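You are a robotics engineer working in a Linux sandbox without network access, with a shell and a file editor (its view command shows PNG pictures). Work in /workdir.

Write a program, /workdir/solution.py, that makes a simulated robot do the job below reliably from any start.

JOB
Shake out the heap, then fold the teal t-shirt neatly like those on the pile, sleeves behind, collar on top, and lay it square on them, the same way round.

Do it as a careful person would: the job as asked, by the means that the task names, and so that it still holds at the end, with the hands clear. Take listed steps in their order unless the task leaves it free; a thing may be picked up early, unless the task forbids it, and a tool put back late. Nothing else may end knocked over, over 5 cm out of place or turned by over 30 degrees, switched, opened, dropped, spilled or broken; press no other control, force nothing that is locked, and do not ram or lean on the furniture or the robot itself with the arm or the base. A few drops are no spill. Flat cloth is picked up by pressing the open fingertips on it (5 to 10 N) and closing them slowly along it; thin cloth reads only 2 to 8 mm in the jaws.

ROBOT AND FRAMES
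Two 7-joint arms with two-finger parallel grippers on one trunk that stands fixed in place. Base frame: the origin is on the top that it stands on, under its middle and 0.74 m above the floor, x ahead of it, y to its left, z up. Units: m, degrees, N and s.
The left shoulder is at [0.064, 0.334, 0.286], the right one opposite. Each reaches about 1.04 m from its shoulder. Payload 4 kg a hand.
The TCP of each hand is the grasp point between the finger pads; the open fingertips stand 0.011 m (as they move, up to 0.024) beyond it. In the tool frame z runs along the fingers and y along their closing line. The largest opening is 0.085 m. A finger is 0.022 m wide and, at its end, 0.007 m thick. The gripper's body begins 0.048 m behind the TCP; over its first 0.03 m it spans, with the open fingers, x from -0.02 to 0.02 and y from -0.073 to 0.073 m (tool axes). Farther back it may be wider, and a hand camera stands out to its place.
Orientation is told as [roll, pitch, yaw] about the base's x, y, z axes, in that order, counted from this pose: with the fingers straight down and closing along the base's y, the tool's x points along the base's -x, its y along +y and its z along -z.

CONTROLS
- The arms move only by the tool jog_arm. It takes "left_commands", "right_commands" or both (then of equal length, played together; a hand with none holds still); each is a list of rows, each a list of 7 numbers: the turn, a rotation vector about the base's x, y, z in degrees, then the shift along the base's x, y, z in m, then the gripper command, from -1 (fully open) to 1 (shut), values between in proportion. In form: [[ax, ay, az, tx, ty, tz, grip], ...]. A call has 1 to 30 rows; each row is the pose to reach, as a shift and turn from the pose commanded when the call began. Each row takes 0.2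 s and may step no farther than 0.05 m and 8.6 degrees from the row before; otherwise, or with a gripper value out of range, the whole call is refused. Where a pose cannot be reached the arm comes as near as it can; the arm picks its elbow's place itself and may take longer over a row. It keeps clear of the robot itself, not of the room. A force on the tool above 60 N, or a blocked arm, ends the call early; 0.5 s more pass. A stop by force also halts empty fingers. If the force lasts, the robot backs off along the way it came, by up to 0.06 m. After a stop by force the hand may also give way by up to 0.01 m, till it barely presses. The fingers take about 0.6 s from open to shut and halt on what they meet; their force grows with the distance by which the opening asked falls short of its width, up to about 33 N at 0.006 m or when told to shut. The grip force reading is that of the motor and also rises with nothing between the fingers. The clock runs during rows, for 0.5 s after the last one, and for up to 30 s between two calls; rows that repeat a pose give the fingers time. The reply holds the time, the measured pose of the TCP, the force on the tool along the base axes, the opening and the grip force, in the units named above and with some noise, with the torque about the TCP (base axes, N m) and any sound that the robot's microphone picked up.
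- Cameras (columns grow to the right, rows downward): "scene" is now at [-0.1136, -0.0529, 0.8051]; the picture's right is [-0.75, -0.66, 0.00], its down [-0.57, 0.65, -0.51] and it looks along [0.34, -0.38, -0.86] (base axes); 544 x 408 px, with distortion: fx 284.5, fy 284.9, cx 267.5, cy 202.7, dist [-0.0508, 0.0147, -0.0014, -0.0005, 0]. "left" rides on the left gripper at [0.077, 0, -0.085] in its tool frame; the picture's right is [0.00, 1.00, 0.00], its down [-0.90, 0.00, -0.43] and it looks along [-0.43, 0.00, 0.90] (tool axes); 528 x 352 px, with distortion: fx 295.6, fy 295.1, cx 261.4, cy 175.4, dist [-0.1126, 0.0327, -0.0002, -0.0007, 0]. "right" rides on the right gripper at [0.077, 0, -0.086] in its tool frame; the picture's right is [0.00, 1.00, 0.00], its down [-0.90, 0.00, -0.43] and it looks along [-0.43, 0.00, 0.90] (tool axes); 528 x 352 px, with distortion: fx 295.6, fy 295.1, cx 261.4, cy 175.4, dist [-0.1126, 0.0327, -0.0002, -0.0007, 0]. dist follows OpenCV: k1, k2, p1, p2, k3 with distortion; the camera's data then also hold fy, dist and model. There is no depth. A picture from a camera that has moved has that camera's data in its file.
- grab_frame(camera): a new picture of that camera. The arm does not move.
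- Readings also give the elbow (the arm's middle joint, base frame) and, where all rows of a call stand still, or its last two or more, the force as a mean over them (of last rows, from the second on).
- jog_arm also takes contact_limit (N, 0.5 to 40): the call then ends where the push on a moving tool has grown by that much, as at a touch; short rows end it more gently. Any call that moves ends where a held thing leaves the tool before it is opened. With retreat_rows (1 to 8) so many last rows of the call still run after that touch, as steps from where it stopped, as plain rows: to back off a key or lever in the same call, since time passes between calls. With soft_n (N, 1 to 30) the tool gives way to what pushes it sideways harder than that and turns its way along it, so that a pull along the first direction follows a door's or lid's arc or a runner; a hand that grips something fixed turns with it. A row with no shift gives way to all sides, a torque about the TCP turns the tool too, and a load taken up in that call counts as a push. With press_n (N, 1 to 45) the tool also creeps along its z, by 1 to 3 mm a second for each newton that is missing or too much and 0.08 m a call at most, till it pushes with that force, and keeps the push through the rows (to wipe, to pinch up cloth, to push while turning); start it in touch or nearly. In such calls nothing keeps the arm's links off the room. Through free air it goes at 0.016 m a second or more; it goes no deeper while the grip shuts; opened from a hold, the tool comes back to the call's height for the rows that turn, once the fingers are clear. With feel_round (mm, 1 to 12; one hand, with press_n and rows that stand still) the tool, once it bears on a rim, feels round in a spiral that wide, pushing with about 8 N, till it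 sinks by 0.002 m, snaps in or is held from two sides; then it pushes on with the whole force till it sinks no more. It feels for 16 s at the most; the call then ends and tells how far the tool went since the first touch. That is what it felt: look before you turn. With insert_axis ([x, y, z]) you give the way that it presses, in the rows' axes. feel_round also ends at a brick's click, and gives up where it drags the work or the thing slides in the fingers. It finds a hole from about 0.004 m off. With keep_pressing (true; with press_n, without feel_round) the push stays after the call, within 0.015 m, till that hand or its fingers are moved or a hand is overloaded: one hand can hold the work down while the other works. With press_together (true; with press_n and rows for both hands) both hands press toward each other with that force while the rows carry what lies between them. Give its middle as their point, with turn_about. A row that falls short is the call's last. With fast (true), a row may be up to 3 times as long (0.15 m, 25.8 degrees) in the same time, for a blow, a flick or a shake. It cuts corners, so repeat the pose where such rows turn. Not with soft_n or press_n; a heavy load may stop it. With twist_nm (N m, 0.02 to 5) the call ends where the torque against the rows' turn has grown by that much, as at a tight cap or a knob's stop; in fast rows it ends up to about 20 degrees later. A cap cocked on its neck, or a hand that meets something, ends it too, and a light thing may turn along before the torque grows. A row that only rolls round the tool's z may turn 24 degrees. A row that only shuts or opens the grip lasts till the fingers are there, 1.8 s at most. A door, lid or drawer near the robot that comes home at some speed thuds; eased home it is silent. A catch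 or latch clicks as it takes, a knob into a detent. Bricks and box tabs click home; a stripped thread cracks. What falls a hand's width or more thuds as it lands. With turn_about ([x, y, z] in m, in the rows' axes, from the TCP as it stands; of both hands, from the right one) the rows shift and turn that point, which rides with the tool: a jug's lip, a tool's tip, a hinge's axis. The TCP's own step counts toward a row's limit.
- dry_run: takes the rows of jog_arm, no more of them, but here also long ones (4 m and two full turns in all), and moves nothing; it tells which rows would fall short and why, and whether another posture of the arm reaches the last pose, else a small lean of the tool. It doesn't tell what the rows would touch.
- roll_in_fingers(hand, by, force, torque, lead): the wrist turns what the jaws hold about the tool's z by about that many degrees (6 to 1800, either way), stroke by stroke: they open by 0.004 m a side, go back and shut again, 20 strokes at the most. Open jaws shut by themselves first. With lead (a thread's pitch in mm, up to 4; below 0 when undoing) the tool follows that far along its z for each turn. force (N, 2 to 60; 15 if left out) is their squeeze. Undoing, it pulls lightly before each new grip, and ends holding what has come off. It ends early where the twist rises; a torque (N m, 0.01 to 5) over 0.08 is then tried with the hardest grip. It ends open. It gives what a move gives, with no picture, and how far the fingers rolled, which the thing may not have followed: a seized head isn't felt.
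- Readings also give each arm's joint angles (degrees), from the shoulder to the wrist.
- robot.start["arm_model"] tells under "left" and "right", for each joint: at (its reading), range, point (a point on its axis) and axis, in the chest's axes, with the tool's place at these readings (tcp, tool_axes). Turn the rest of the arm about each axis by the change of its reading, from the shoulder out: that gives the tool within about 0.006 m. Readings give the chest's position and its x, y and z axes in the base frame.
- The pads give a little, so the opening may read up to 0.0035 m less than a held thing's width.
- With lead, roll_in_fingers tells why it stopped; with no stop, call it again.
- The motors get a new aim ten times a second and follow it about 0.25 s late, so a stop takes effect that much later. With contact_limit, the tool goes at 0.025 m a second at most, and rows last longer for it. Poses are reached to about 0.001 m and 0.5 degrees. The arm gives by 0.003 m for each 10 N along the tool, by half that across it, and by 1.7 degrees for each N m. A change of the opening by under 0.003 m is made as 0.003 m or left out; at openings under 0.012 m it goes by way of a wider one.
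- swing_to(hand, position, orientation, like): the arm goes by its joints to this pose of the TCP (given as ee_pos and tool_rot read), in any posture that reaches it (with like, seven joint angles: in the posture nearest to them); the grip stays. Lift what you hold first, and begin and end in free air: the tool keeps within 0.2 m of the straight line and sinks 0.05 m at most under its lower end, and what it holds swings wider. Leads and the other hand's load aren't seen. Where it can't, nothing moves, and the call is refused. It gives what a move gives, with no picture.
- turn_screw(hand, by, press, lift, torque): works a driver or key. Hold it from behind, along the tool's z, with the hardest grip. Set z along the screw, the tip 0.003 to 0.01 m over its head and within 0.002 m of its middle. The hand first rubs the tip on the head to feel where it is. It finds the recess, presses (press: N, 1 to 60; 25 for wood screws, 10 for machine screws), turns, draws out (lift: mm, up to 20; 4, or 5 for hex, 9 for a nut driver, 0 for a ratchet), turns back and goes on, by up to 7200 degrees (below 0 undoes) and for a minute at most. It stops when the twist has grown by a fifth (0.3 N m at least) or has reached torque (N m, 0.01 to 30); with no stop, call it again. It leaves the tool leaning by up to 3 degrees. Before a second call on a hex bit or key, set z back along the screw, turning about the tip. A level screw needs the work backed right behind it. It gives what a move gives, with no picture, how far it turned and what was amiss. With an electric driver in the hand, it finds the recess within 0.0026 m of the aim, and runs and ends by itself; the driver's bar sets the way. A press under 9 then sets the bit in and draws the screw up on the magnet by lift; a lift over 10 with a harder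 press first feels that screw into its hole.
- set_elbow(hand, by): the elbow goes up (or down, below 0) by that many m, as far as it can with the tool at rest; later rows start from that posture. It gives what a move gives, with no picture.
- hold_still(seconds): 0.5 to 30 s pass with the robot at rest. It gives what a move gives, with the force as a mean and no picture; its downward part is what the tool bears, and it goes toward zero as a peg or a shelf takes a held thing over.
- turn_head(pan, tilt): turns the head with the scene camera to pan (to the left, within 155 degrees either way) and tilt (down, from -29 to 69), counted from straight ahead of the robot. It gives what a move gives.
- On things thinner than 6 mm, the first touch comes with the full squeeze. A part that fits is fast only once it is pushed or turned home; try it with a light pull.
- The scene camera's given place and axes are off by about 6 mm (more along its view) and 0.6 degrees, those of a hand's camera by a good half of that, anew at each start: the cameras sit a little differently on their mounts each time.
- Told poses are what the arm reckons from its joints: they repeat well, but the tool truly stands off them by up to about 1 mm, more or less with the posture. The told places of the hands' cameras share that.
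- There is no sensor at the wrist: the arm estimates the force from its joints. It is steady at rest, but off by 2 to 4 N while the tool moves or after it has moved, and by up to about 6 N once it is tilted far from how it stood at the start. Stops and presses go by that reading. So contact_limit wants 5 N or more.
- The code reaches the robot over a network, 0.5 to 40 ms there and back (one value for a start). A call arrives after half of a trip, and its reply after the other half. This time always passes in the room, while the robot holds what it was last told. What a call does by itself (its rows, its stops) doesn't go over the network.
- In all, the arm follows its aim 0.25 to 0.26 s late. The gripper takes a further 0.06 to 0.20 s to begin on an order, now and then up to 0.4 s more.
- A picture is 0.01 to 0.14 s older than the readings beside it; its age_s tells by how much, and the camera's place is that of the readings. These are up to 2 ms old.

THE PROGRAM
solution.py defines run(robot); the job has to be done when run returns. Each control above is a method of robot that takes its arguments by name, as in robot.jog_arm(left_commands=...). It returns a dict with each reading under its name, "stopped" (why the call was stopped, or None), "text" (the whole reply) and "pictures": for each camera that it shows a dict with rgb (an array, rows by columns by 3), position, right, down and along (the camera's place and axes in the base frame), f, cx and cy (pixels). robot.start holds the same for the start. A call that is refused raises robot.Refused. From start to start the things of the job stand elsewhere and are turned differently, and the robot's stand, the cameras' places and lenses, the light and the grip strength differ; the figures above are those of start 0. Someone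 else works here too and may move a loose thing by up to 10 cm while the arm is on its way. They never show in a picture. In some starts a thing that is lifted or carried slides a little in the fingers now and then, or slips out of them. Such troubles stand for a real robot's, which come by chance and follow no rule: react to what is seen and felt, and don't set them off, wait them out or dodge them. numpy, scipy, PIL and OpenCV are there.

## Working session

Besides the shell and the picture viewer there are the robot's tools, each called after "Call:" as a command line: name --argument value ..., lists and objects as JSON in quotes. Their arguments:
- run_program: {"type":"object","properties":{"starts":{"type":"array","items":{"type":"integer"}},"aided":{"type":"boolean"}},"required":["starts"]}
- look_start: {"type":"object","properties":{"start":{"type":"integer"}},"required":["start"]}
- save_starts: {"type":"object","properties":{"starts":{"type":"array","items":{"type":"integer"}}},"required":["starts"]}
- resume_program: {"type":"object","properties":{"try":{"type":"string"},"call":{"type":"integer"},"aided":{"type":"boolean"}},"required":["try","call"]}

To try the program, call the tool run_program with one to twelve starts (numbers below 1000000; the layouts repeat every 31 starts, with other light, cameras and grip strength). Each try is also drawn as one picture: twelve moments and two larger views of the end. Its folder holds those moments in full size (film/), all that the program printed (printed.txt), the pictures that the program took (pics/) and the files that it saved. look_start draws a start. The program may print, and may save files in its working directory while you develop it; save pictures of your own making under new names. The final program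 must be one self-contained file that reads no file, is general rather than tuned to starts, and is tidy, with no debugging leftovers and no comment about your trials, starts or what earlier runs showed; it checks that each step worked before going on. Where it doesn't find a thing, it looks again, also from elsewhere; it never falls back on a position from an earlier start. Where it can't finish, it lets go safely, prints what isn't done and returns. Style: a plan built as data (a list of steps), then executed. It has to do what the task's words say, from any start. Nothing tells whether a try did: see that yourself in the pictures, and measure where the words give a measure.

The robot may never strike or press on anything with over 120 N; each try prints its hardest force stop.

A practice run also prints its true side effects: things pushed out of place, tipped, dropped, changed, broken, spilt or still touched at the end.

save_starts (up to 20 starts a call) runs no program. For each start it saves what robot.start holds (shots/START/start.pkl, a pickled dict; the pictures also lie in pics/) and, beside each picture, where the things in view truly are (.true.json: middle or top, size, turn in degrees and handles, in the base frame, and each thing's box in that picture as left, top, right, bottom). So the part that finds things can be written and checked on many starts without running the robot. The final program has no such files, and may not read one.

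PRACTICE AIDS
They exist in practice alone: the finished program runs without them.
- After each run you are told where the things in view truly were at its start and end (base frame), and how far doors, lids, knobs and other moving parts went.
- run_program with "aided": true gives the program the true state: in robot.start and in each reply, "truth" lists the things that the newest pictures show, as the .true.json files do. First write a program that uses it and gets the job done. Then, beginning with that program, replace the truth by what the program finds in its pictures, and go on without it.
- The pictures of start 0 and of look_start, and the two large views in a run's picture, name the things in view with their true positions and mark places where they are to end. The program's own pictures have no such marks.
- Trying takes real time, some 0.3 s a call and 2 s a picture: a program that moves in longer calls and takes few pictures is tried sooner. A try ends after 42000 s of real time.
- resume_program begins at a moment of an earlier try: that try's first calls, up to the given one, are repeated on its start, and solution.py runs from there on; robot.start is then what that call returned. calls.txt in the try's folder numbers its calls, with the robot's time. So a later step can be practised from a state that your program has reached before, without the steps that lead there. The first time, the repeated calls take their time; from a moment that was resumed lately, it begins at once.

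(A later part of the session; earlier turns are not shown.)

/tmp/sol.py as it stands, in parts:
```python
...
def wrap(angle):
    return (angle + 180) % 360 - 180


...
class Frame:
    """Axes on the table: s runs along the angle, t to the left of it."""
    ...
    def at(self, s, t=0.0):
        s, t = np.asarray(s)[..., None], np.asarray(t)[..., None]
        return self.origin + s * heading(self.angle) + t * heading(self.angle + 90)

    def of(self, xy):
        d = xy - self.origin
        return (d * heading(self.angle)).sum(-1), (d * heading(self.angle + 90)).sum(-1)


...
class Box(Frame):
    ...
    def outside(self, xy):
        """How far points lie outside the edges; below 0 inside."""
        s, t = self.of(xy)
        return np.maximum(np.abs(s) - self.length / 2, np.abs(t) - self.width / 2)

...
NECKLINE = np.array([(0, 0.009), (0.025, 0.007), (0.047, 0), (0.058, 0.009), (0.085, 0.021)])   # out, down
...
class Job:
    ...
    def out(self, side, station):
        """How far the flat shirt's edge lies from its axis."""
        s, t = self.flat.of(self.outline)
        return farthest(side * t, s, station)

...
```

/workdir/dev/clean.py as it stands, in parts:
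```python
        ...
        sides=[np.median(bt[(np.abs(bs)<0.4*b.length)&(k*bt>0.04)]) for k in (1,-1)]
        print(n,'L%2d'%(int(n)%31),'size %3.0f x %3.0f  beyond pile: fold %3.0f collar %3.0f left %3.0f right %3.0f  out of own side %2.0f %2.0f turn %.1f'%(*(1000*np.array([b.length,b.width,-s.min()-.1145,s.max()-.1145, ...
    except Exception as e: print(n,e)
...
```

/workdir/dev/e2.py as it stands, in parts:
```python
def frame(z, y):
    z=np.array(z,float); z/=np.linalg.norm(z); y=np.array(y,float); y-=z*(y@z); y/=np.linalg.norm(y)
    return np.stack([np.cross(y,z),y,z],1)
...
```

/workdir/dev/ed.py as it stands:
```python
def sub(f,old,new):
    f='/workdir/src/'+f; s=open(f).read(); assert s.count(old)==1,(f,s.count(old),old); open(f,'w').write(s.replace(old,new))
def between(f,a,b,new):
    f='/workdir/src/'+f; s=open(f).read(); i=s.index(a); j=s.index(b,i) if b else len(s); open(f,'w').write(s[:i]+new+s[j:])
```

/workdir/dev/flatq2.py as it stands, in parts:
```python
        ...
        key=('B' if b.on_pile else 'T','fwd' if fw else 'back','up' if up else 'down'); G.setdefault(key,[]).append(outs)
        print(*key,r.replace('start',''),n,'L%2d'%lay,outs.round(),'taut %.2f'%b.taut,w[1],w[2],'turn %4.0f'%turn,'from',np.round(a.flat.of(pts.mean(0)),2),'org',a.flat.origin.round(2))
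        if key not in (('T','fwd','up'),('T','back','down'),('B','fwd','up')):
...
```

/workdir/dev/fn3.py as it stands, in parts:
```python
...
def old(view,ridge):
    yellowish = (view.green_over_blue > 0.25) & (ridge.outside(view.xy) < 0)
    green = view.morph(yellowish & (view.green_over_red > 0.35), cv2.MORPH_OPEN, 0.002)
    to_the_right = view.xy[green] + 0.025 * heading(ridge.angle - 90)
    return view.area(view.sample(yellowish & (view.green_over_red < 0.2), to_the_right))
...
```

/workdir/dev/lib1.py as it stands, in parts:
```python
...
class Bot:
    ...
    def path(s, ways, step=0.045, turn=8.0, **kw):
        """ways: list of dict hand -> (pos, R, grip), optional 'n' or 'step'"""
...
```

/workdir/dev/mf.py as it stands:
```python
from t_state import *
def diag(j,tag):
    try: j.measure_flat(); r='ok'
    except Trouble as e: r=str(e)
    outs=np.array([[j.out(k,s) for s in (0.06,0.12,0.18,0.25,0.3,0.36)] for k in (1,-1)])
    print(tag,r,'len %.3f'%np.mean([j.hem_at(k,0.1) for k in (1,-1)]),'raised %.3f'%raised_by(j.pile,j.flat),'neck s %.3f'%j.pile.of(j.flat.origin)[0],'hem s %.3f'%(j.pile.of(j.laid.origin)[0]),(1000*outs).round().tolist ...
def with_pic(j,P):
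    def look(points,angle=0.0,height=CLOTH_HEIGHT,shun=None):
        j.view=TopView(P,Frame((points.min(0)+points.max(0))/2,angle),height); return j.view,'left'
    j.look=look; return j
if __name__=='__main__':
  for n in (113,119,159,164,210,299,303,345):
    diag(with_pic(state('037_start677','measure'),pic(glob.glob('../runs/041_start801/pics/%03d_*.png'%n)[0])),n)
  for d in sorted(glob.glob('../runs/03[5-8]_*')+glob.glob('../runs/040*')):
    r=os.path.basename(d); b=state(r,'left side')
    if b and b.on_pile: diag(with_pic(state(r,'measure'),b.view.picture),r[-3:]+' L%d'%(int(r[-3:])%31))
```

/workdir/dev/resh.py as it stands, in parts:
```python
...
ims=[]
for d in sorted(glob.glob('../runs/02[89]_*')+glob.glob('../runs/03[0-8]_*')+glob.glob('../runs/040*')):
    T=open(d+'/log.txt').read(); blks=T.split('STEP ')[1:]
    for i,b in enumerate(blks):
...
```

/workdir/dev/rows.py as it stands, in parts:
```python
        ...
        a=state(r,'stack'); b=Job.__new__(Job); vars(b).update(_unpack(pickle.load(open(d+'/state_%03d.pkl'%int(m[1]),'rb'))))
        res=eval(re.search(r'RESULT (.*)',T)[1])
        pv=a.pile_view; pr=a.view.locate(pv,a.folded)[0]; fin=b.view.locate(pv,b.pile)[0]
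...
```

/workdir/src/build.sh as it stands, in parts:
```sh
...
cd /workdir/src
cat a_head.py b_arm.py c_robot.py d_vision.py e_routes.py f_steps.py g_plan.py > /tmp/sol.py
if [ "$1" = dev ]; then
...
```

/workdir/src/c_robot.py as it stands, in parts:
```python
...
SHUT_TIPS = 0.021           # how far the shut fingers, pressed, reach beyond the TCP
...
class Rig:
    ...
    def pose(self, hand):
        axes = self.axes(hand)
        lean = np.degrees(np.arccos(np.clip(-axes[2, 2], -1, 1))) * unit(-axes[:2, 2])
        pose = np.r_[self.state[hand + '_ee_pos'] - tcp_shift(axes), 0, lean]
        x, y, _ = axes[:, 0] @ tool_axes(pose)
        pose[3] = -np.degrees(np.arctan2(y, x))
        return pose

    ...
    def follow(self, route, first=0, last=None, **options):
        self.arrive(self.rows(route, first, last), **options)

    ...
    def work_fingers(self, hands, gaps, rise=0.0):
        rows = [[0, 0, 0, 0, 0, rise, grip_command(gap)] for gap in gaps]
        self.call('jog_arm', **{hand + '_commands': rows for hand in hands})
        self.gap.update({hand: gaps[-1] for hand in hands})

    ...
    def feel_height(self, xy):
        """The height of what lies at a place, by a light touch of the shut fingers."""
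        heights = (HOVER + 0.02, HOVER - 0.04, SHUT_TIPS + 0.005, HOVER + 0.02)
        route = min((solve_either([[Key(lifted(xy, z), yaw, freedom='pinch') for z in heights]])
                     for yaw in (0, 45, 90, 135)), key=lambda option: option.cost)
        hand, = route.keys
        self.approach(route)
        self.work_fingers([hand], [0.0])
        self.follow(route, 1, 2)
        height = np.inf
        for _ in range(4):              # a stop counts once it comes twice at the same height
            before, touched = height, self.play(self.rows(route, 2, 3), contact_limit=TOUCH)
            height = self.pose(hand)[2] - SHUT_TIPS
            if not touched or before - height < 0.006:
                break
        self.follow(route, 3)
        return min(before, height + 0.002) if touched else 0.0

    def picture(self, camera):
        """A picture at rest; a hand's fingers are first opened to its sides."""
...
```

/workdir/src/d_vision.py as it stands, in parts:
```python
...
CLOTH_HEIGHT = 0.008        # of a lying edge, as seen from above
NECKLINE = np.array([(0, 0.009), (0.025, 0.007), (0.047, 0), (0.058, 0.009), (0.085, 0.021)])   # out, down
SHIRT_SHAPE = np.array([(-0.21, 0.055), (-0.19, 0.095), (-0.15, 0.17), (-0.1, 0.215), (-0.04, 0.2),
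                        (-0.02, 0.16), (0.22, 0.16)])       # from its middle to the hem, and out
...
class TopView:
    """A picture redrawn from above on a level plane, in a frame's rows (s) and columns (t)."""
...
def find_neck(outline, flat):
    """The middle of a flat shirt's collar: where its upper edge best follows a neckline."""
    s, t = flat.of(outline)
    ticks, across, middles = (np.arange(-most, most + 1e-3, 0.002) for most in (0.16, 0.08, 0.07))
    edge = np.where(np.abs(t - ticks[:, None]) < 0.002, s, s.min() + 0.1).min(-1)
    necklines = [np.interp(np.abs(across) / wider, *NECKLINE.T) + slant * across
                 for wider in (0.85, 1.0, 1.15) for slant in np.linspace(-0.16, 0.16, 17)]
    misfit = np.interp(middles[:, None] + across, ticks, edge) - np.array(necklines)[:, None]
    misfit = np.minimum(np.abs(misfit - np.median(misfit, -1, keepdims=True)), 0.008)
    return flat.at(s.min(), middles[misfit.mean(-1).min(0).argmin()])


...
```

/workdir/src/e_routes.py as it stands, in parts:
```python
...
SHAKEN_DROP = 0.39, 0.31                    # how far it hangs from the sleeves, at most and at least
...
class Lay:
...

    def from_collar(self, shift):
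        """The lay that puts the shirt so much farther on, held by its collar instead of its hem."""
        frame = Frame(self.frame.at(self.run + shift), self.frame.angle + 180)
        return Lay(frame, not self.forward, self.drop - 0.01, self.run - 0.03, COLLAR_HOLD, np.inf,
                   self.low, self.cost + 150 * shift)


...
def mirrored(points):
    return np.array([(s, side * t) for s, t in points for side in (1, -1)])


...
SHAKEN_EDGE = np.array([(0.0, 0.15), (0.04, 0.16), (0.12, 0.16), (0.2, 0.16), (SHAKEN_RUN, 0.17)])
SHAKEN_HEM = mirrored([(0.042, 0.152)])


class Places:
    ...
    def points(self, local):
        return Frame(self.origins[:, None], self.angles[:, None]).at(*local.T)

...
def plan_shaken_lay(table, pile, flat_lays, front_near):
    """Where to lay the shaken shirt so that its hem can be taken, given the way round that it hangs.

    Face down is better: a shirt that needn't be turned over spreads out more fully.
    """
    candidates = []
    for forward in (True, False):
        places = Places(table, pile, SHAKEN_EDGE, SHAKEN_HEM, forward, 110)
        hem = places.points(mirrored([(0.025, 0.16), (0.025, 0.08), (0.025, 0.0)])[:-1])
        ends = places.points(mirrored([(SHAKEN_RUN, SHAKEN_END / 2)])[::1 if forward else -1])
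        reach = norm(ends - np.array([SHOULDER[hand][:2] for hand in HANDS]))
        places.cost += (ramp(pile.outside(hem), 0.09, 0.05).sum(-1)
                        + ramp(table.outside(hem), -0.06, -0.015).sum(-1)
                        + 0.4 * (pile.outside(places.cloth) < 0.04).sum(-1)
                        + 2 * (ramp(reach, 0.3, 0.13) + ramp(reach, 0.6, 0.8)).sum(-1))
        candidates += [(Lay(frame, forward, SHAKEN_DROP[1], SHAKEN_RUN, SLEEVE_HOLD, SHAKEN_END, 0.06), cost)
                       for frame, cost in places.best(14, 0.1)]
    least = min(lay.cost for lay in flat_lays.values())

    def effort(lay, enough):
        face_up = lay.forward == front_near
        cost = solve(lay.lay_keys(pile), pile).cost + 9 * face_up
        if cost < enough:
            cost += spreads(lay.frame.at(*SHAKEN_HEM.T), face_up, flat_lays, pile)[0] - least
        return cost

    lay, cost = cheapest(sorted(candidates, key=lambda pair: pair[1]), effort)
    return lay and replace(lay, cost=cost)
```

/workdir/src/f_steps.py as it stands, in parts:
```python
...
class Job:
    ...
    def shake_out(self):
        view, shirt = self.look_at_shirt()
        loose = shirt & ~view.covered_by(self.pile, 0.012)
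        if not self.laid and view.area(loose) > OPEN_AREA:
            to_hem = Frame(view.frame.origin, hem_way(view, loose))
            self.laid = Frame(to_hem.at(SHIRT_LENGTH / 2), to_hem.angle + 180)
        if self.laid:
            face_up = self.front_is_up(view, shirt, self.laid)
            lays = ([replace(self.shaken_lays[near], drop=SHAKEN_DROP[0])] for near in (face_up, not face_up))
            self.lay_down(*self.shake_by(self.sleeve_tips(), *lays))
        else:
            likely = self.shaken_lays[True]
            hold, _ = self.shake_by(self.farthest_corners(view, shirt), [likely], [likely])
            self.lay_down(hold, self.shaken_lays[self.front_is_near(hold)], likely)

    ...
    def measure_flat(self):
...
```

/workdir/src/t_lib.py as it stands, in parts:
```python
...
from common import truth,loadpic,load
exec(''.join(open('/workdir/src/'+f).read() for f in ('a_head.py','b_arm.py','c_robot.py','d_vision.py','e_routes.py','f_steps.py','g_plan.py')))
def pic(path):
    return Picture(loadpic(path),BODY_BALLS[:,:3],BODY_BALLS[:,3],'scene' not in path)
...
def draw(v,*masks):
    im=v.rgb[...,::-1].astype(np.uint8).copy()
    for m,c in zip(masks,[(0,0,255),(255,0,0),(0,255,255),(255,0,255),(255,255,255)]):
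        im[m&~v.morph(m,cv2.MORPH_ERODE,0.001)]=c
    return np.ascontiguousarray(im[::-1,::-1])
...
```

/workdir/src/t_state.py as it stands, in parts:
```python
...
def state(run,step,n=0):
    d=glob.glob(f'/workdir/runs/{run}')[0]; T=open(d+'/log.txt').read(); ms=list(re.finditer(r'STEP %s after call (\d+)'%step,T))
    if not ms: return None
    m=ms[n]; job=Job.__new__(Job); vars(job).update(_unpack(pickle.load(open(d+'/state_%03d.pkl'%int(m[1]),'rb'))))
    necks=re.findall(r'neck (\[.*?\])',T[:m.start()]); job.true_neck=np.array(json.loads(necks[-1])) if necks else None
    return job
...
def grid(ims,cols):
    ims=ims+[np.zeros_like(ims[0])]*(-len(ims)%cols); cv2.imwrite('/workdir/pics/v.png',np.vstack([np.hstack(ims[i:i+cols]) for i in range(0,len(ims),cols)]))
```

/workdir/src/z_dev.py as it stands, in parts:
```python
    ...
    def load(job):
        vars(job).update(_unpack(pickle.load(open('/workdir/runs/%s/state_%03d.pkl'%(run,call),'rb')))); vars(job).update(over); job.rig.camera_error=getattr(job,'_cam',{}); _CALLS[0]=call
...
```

View /workdir/pics/v.png

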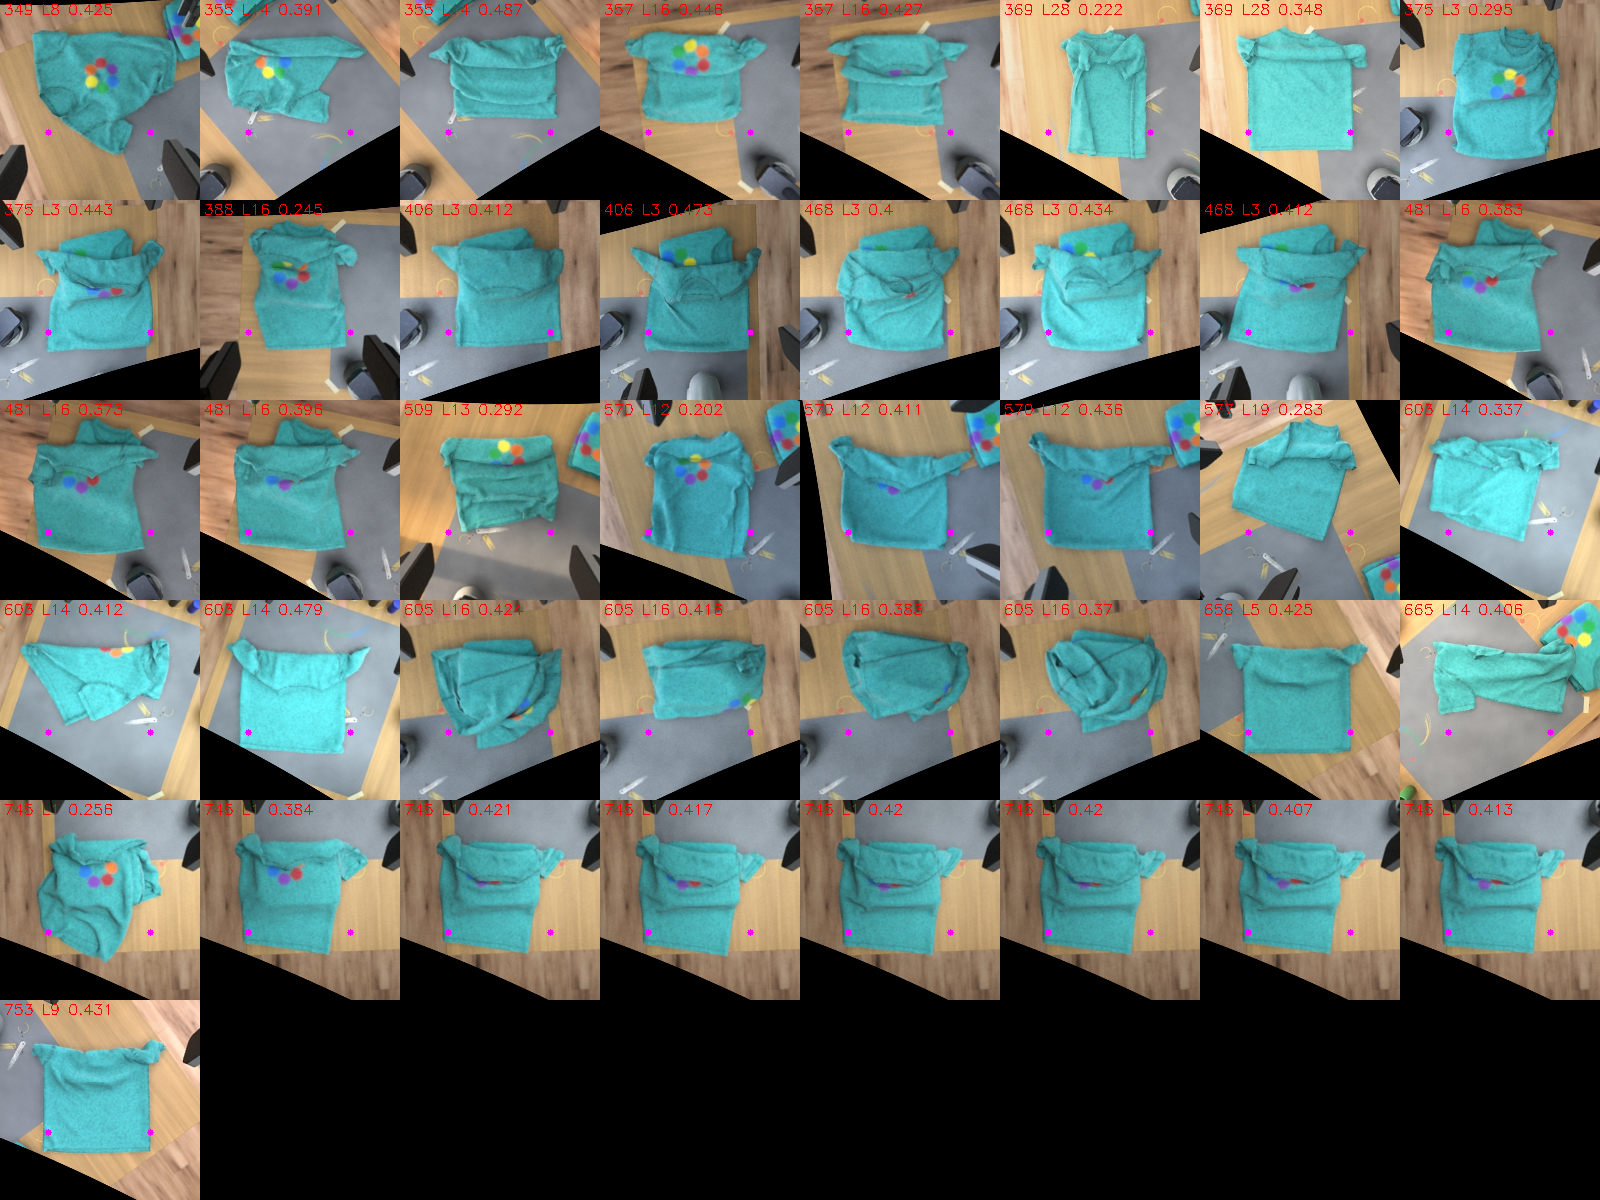

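```bash
cd /workdir/src; export PYTHONPATH=.:../dev:$PYTHONPATH; python3 - <<'E'
from ed import *
sub('e_routes.py',"""SHAKEN_HEM = mirrored([(0.042, 0.152)])
""","""SHAKEN_HEM = mirrored([(0.027, 0.155)])
""")
sub('e_routes.py',"""        hem = places.points(mirrored([(0.025, 0.16), (0.025, 0.08), (0.025, 0.0)])[:-1])
""","""        hem = places.points(np.linspace(*SHAKEN_HEM, 5))
""")
sub('e_routes.py',"""    def from_collar(self, shift):
""","""    def from_sleeve_tips(self, shift=0.04):
        \"\"\"Lays that put the hem in the same place when the shirt hangs at its full length.\"\"\"
        lay = replace(self, frame=Frame(self.frame.at(shift), self.frame.angle), drop=SHAKEN_DROP[0])
        return [lay, replace(lay, run=self.run - shift, cost=self.cost + 2)]

    def from_collar(self, shift):
""")
sub('f_steps.py',"""            lays = ([replace(self.shaken_lays[near], drop=SHAKEN_DROP[0])] for near in (face_up, not face_up))
""","""            lays = (self.shaken_lays[near].from_sleeve_tips() for near in (face_up, not face_up))
""")
sub('c_robot.py',"""            height = self.pose(hand)[2] - SHUT_TIPS
            if not touched or before - height < 0.006:
                break
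        self.follow(route, 3)
        return min(before, height + 0.002) if touched else 0.0
""","""            height = self.pose(hand)[2] - SHUT_TIPS
            self.work_fingers([hand], [0.0], rise=0.025)
            if not touched or abs(before - height) < 0.006:
                break
        self.follow(route, 3)
        return min(before, height) if touched else 0.0
""")
E
cat ../dev/fn3.py; cat > ../dev/fn4.py <<'E'
"""collect outlines at find_neck calls, with true necks where known"""
from mf import *
import t_lib
cases=[]
def grab(j,tag,true=None):
    got=[]; old=t_lib.find_neck
    t_lib.find_neck=lambda o,f:(got.append((o,f.origin,f.angle)),old(o,f))[1]
    try: j.measure_flat(); r='ok'
    except Exception as e: r=str(e)
    t_lib.find_neck=old
    if got: cases.append((tag,r,*got[0],true))
for n in (113,119,159,164,210,299,303,345):
    grab(with_pic(state('037_start677','measure'),pic(glob.glob('../runs/041_start801/pics/%03d_*.png'%n)[0])),'801/%d'%n)
for d in sorted(glob.glob('../runs/029_*')+glob.glob('../runs/03[0-8]_*')+glob.glob('../runs/040*')):
    r=os.path.basename(d); T=open(d+'/log.txt').read(); names=re.findall(r'STEP (.*?) after',T)
    if 'left side' not in names: continue
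    k=names[:names.index('left side')].count('measure')-1
    b=state(r,'left side'); grab(with_pic(state(r,'measure',k),b.view.picture),r[-3:]+' L%d'%(int(r[-3:])%31),b.true_neck)
pickle.dump(cases,open('/tmp/necks.pkl','wb')); print(len(cases))
E
time python3 ../dev/fn4.py
```

```text
from t_state import *
S=[]
for f in sorted(glob.glob('../runs/03[78]_*/h*.pkl')):
    d,hold,poses=pickle.load(open(f,'rb')); S.append((f[17:24],d,hold))
S+=pickle.load(open('../dev/extra_h.pkl','rb'))
NO={'651/h05','656/h10','665/h14','665/h19','679/h05','697/h05','712/h05'}
def old(view,ridge):
    yellowish = (view.green_over_blue > 0.25) & (ridge.outside(view.xy) < 0)
    green = view.morph(yellowish & (view.green_over_red > 0.35), cv2.MORPH_OPEN, 0.002)
    to_the_right = view.xy[green] + 0.025 * heading(ridge.angle - 90)
    return view.area(view.sample(yellowish & (view.green_over_red < 0.2), to_the_right))
def mk(a,b,c):
  def new(view,ridge):
    inside=ridge.outside(view.xy) < 0
    cool=view.green_over_red>c
    yellower=view.green_over_blue-np.median(view.green_over_blue[inside&cool]) if (inside&cool).any() else view.green_over_blue
    green = view.morph(inside & cool & (yellower > a), cv2.MORPH_OPEN, 0.002)
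    to_the_right = view.xy[green] + 0.025 * heading(ridge.angle - 90)
    return view.area(view.sample((yellower>b) & (view.green_over_red < 0.2), to_the_right))
  return new
F={'old':old,**{str(p):mk(*p) for p in [(0.25,0.12,0.35),(0.2,0.1,0.35),(0.3,0.12,0.35),(0.25,0.05,0.35),(0.25,0.12,0.45)]}}
rng=np.random.default_rng(0); bad={k:{} for k in F}
for n,d,hold in S:
    for i in range(16):
        g=np.exp(rng.uniform(-.3,.25)+rng.uniform(-.08,.08,3)) if i else 1
        P=Picture(dict(d,rgb=np.clip(np.array(d['rgb'])*g,0,255)),BODY_BALLS[:,:3],BODY_BALLS[:,3],False)
        ridge=Box(hold[:2],hold[3],0.08,0.24); v=TopView(P,ridge,hold[2]-0.035,half=0.15)
        for k,f in F.items():
            if (f(v,ridge)>DOT_AREA/4)==(n in NO): bad[k][n]=bad[k].get(n,0)+(1 if i else 100)
for k in F: print(k,bad[k])
131
real	1m1.614s
user	1m14.574s
sys	0m2.000s
```

```bash
cd /workdir/src; export PYTHONPATH=.:../dev:$PYTHONPATH; cat > ../dev/fn5.py <<'E'
from t_state import *
C=pickle.load(open('/tmp/necks.pkl','rb'))
DEEP=np.array([(0,0.018),(0.02,0.014),(0.038,0),(0.05,0.003),(0.085,0.018)])
def mk(shapes,bias):
  def f(outline,flat):
    s, t = flat.of(outline)
    ticks, across, middles = (np.arange(-most, most + 1e-3, 0.002) for most in (0.16, 0.08, 0.07))
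    edge = np.where(np.abs(t - ticks[:, None]) < 0.002, s, s.min() + 0.1).min(-1)
    necklines = [np.interp(np.abs(across) / wider, *N.T) + slant * across for N in shapes
                 for wider in (0.85, 1.0, 1.15) for slant in np.linspace(-0.16, 0.16, 17)]
    misfit = np.interp(middles[:, None] + across, ticks, edge) - np.array(necklines)[:, None]
    misfit = np.minimum(np.abs(misfit - np.median(misfit, -1, keepdims=True)), 0.008)
    up=t[s<s.min()+0.2]; mid=(up.max()+up.min())/2
    return middles[(misfit.mean(-1).min(0)+bias*(middles-mid)**2).argmin()]
  return f
F={'old':mk([NECKLINE],0),'deep':mk([NECKLINE,DEEP],0),'b.5':mk([NECKLINE],.5),'b1':mk([NECKLINE],1),'deepb.5':mk([NECKLINE,DEEP],.5),'mid':mk([NECKLINE],1e4)}
E={k:[] for k in F}
for tag,r,o,org,a,true in C:
    fl=Frame(org,a); v={k:f(o,fl) for k,f in F.items()}
    tt=fl.of(true[:2])[1] if true is not None else np.nan
    for k in F: E[k].append(v[k]-tt)
    if np.ptp(list(v.values())[:-1])>0.005 or '801' in tag: print(tag,r,{k:round(1000*x) for k,x in v.items()},'true',round(1000*tt,0))
for k in F: print(k,np.isfinite(E[k]).sum(),(1000*np.array([np.nanmean(E[k]),np.nanstd(E[k]),np.nanmax(np.abs(E[k]))])).round(1))
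E
python3 ../dev/fn5.py
```

```text
801/113 the shirt doesn't lie flat {'old': 52, 'deep': -24, 'b.5': -24, 'b1': -24, 'deepb.5': -24, 'mid': -20} true nan
801/119 the shirt doesn't lie flat {'old': 62, 'deep': -12, 'b.5': -12, 'b1': -10, 'deepb.5': -12, 'mid': -10} true nan
801/159 ok {'old': -52, 'deep': -58, 'b.5': -50, 'b1': -50, 'deepb.5': -58, 'mid': -34} true nan
801/164 ok {'old': -54, 'deep': -52, 'b.5': -46, 'b1': -46, 'deepb.5': -52, 'mid': -32} true nan
801/210 the shirt doesn't lie flat {'old': 16, 'deep': 16, 'b.5': 12, 'b1': -70, 'deepb.5': 12, 'mid': -48} true nan
801/299 the shirt doesn't lie flat {'old': 42, 'deep': -48, 'b.5': -42, 'b1': -42, 'deepb.5': -48, 'mid': -26} true nan
801/303 the shirt doesn't lie flat {'old': 42, 'deep': -48, 'b.5': -42, 'b1': -40, 'deepb.5': -48, 'mid': -26} true nan
801/345 the shirt doesn't lie flat {'old': 44, 'deep': 44, 'b.5': -70, 'b1': -70, 'deepb.5': -70, 'mid': -48} true nan
481 L16 ok {'old': 58, 'deep': 58, 'b.5': -20, 'b1': -20, 'deepb.5': -20, 'mid': 4} true nan
600 L11 ok {'old': -12, 'deep': -4, 'b.5': -12, 'b1': -10, 'deepb.5': -4, 'mid': 2} true nan
603 L14 ok {'old': -44, 'deep': -44, 'b.5': -22, 'b1': -22, 'deepb.5': -22, 'mid': -12} true nan
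652 L1 ok {'old': -6, 'deep': 0, 'b.5': -6, 'b1': -6, 'deepb.5': 0, 'mid': 10} true -2.0
667 L16 ok {'old': -16, 'deep': -22, 'b.5': -16, 'b1': -14, 'deepb.5': -16, 'mid': -14} true -19.0
686 L4 ok {'old': -24, 'deep': -18, 'b.5': -16, 'b1': -14, 'deepb.5': -18, 'mid': 0} true nan
692 L10 ok {'old': -6, 'deep': -6, 'b.5': -6, 'b1': 6, 'deepb.5': -6, 'mid': 12} true nan
751 L7 ok {'old': -8, 'deep': -8, 'b.5': -8, 'b1': 2, 'deepb.5': -8, 'mid': 24} true nan
753 L9 ok {'old': 10, 'deep': -4, 'b.5': 4, 'b1': 4, 'deepb.5': -4, 'mid': 0} true nan
755 L11 ok {'old': 2, 'deep': -4, 'b.5': 2, 'b1': 2, 'deepb.5': -4, 'mid': 0} true nan
old 40 [-0.3  3.3 12.4]
deep 40 [-0.1  2.7  8.4]
b.5 40 [-0.2  3.3 12.4]
b1 40 [-0.2  3.4 12.4]
deepb.5 40 [0.2 2.8 8.4]
mid 40 [ 6.  11.7 26.9]
```

```bash
cd /workdir/src; export PYTHONPATH=.:../dev:$PYTHONPATH; python3 - <<'E'
from ed import *
sub('d_vision.py',"""NECKLINE = np.array([(0, 0.009), (0.025, 0.007), (0.047, 0), (0.058, 0.009), (0.085, 0.021)])   # out, down
""","""NECKLINES = np.array([[(0, 0.009), (0.025, 0.007), (0.047, 0), (0.058, 0.009), (0.085, 0.021)],     # out, down
                      [(0, 0.018), (0.02, 0.014), (0.038, 0), (0.05, 0.003), (0.085, 0.018)]])
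""")
sub('d_vision.py',"""    \"\"\"The middle of a flat shirt's collar: where its upper edge best follows a neckline.\"\"\"
""","""    \"\"\"The middle of a flat shirt's collar: where its upper edge follows a neckline, well between the sleeves.\"\"\"
""")
sub('d_vision.py',"""    necklines = [np.interp(np.abs(across) / wider, *NECKLINE.T) + slant * across
""","""    necklines = [np.interp(np.abs(across) / wider, *line.T) + slant * across for line in NECKLINES
""")
sub('d_vision.py',"""    return flat.at(s.min(), middles[misfit.mean(-1).min(0).argmin()])
""","""    sleeves = t[s < s.min() + 0.2]
    aside = middles - (sleeves.min() + sleeves.max()) / 2
    return flat.at(s.min(), middles[(misfit.mean(-1).min(0) + 0.5 * aside ** 2).argmin()])
""")
E
cat > ../dev/bq.py <<'E'
"""B layouts: state of the flat lay against the first result"""
from mf import *
ims=[]
for d in sorted(glob.glob('../runs/03[14578]_*')+glob.glob('../runs/040*')):
    r=os.path.basename(d); T=open(d+'/log.txt').read(); names=re.findall(r'STEP (.*?) after',T)
    if 'left side' not in names or 'top' not in names: continue
    b=state(r,'left side')
    if not b.on_pile: continue
    k=names[:names.index('left side')].count('measure')-1
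    j=with_pic(state(r,'measure',k),b.view.picture)
    try: j.measure_flat(); res='ok'
    except Trouble as e: res=str(e)
    print(r[-3:],'L%2d'%(int(r[-3:])%31),res,'neck',(1000*np.array(j.pile.of(j.flat.origin))).round(),'hem t %.0f'%(1000*j.pile.of(j.laid.origin)[1]),'turn %.1f'%wrap(j.flat.angle-j.pile.angle),'taut %.2f'%j.taut,'sl',[round(1000*j.out(k,0.11)) for k in (1,-1)],re.findall(r'RESULT (.*)',T)[:2])
    h=state(r,'half'); st=state(r,'stack'); nx=names[names.index('check')+1]; e=state(r,nx,names[:names.index('check')].count(nx))
    for q,z in ((b,0.02),(h,0.03),(st,0.055),(e,0.055)):
        v=TopView(q.view.picture,Frame(b.pile.at(-0.05),b.pile.angle),z,half=0.24,cell=0.003); im=draw(v)
        im[((np.abs(b.pile.outside(v.xy))<0.0015)&(np.indices(im.shape[:2]).sum(0)%6<2))[::-1,::-1]]=(0,255,255)
        cv2.putText(im,r[-3:],(3,14),0,0.45,(0,0,255),1); ims.append(im)
grid(ims,12)
E
python3 ../dev/bq.py
```

```text
437 L 3 ok neck [-248.  -20.] hem t -0 turn 2.9 taut 1.00 sl [199, 212] ['(0.008, -0.012, 0.022, 4.0, 0.142)', '(0.01, -0.025, 0.018, 1.0, 0.242)']
450 L16 ok neck [-241.    5.] hem t -0 turn -0.8 taut 0.97 sl [166, 227] ['(0.018, 0.018, 0.0, 1.0, 0.163)']
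452 L18 ok neck [-245.    5.] hem t -0 turn -0.7 taut 0.99 sl [168, 230] ['(0.006, 0.002, 0.008, -6.0, 0.167)']
455 L21 ok neck [-242.   -4.] hem t -0 turn 0.6 taut 0.96 sl [209, 193] ['(-0.001, 0.001, 0.006, 1.0, 0.171)']
460 L26 ok neck [-232.    8.] hem t 0 turn -1.2 taut 0.96 sl [194, 197] ['(0.011, -0.014, 0.008, 1.0, 0.124)']
468 L 3 ok neck [-245.  -19.] hem t -8 turn 1.6 taut 0.98 sl [201, 211] ['(0.023, -0.002, 0.014, 2.0, 0.13)', '(0.039, -0.024, 0.01, 0.0, 0.228)']
481 L16 the shirt doesn't lie flat neck [-216.  -39.] hem t -0 turn 6.1 taut 0.98 sl [200, 139] ['(0.014, 0.002, -0.01, -3.0, 0.125)']
559 L 1 ok neck [-253.  -10.] hem t -0 turn 1.4 taut 1.01 sl [180, 179] ['(0.024, -0.009, 0.006, -1.0, 0.215)']
562 L 4 ok neck [-253.   -8.] hem t 0 turn 1.1 taut 0.98 sl [185, 215] ['(0.009, 0.008, 0.002, -6.0, 0.123)']
579 L21 ok neck [-243.   18.] hem t -0 turn -2.6 taut 0.95 sl [186, 208] ['(0.008, 0.002, 0.012, 7.0, 0.117)']
591 L 2 ok neck [-244.   -9.] hem t 8 turn 2.4 taut 0.96 sl [186, 223] ['(0.014, 0.012, -0.004, -1.0, 0.122)']
592 L 3 ok neck [-252.    3.] hem t -8 turn -1.6 taut 0.96 sl [205, 215] ['(0.012, -0.008, 0.006, -3.0, 0.123)']
595 L 6 ok neck [-242.   -9.] hem t 8 turn 2.4 taut 0.98 sl [202, 203] ['(0.007, 0.004, 0.002, -1.0, 0.098)']
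600 L11 ok neck [-248.   -4.] hem t -0 turn 0.6 taut 0.95 sl [198, 192] ['(0.026, 0.005, -0.017, -9.0, 0.15)', '(0.012, -0.0, -0.012, -5.0, 0.136)']
607 L18 ok neck [-233.   -2.] hem t -0 turn 0.3 taut 0.97 sl [170, 220] ['(0.01, 0.004, -0.01, -7.0, 0.138)']
615 L26 ok neck [-239.   18.] hem t 0 turn -2.6 taut 0.96 sl [214, 204] ['(0.01, 0.01, 0.01, 2.0, 0.115)']
652 L 1 ok neck [-235.    0.] hem t 0 turn 0.0 taut 0.97 sl [216, 201] ['(0.012, 0.012, 0.02, 6.0, 0.138)', '(0.022, 0.004, 0.004, -5.0, 0.141)']
654 L 3 ok neck [-228.  -12.] hem t -8 turn 0.6 taut 0.95 sl [193, 180] ['(0.01, 0.022, -0.008, -4.0, 0.154)']
667 L16 ok neck [-204.  -33.] hem t -0 turn 5.3 taut 0.96 sl [183, 191] ['(0.013, -0.018, 0.002, 1.0, 0.143)']
669 L18 ok neck [-245.  -17.] hem t -0 turn 2.4 taut 0.97 sl [190, 204] ['(0.011, 0.02, -0.004, -6.0, 0.146)']
677 L26 ok neck [-236.    8.] hem t 0 turn -1.2 taut 0.93 sl [191, 201] ['(0.008, 0.026, 0.008, -3.0, 0.119)']
684 L 2 ok neck [-246.   -3.] hem t 8 turn 1.6 taut 1.01 sl [191, 184] ['(0.017, 0.022, -0.01, -6.0, 0.115)']
686 L 4 ok neck [-235.  -28.] hem t -8 turn 3.0 taut 1.00 sl [200, 172] ['(0.007, 0.012, 0.0, 3.0, 0.139)']
693 L11 ok neck [-242.   11.] hem t 0 turn -1.5 taut 0.96 sl [187, 184] ['(0.008, 0.01, 0.02, 6.0, 0.161)', '(0.01, -0.002, 0.002, 0.0, 0.133)']
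745 L 1 ok neck [-249.    0.] hem t -0 turn 0.0 taut 0.97 sl [191, 159] ['(0.014, 0.019, -0.02, -11.0, 0.144)', '(0.021, 0.01, -0.022, -9.0, 0.154)']
748 L 4 ok neck [-239.  -10.] hem t -0 turn 1.5 taut 0.96 sl [192, 185] ['(0.003, 0.009, -0.006, 0.0, 0.145)']
755 L11 ok neck [-248.   17.] hem t 0 turn -2.4 taut 0.95 sl [200, 198] ['(0.016, 0.004, -0.012, -8.0, 0.14)']
760 L16 ok neck [-239.  -30.] hem t -0 turn 4.5 taut 0.96 sl [201, 205] ['(0.023, -0.008, -0.008, -5.0, 0.133)']
762 L18 ok neck [-218.  -29.] hem t -0 turn 4.6 taut 1.00 sl [196, 206] ['(0.006, 0.017, 0.003, -8.0, 0.13)']
```

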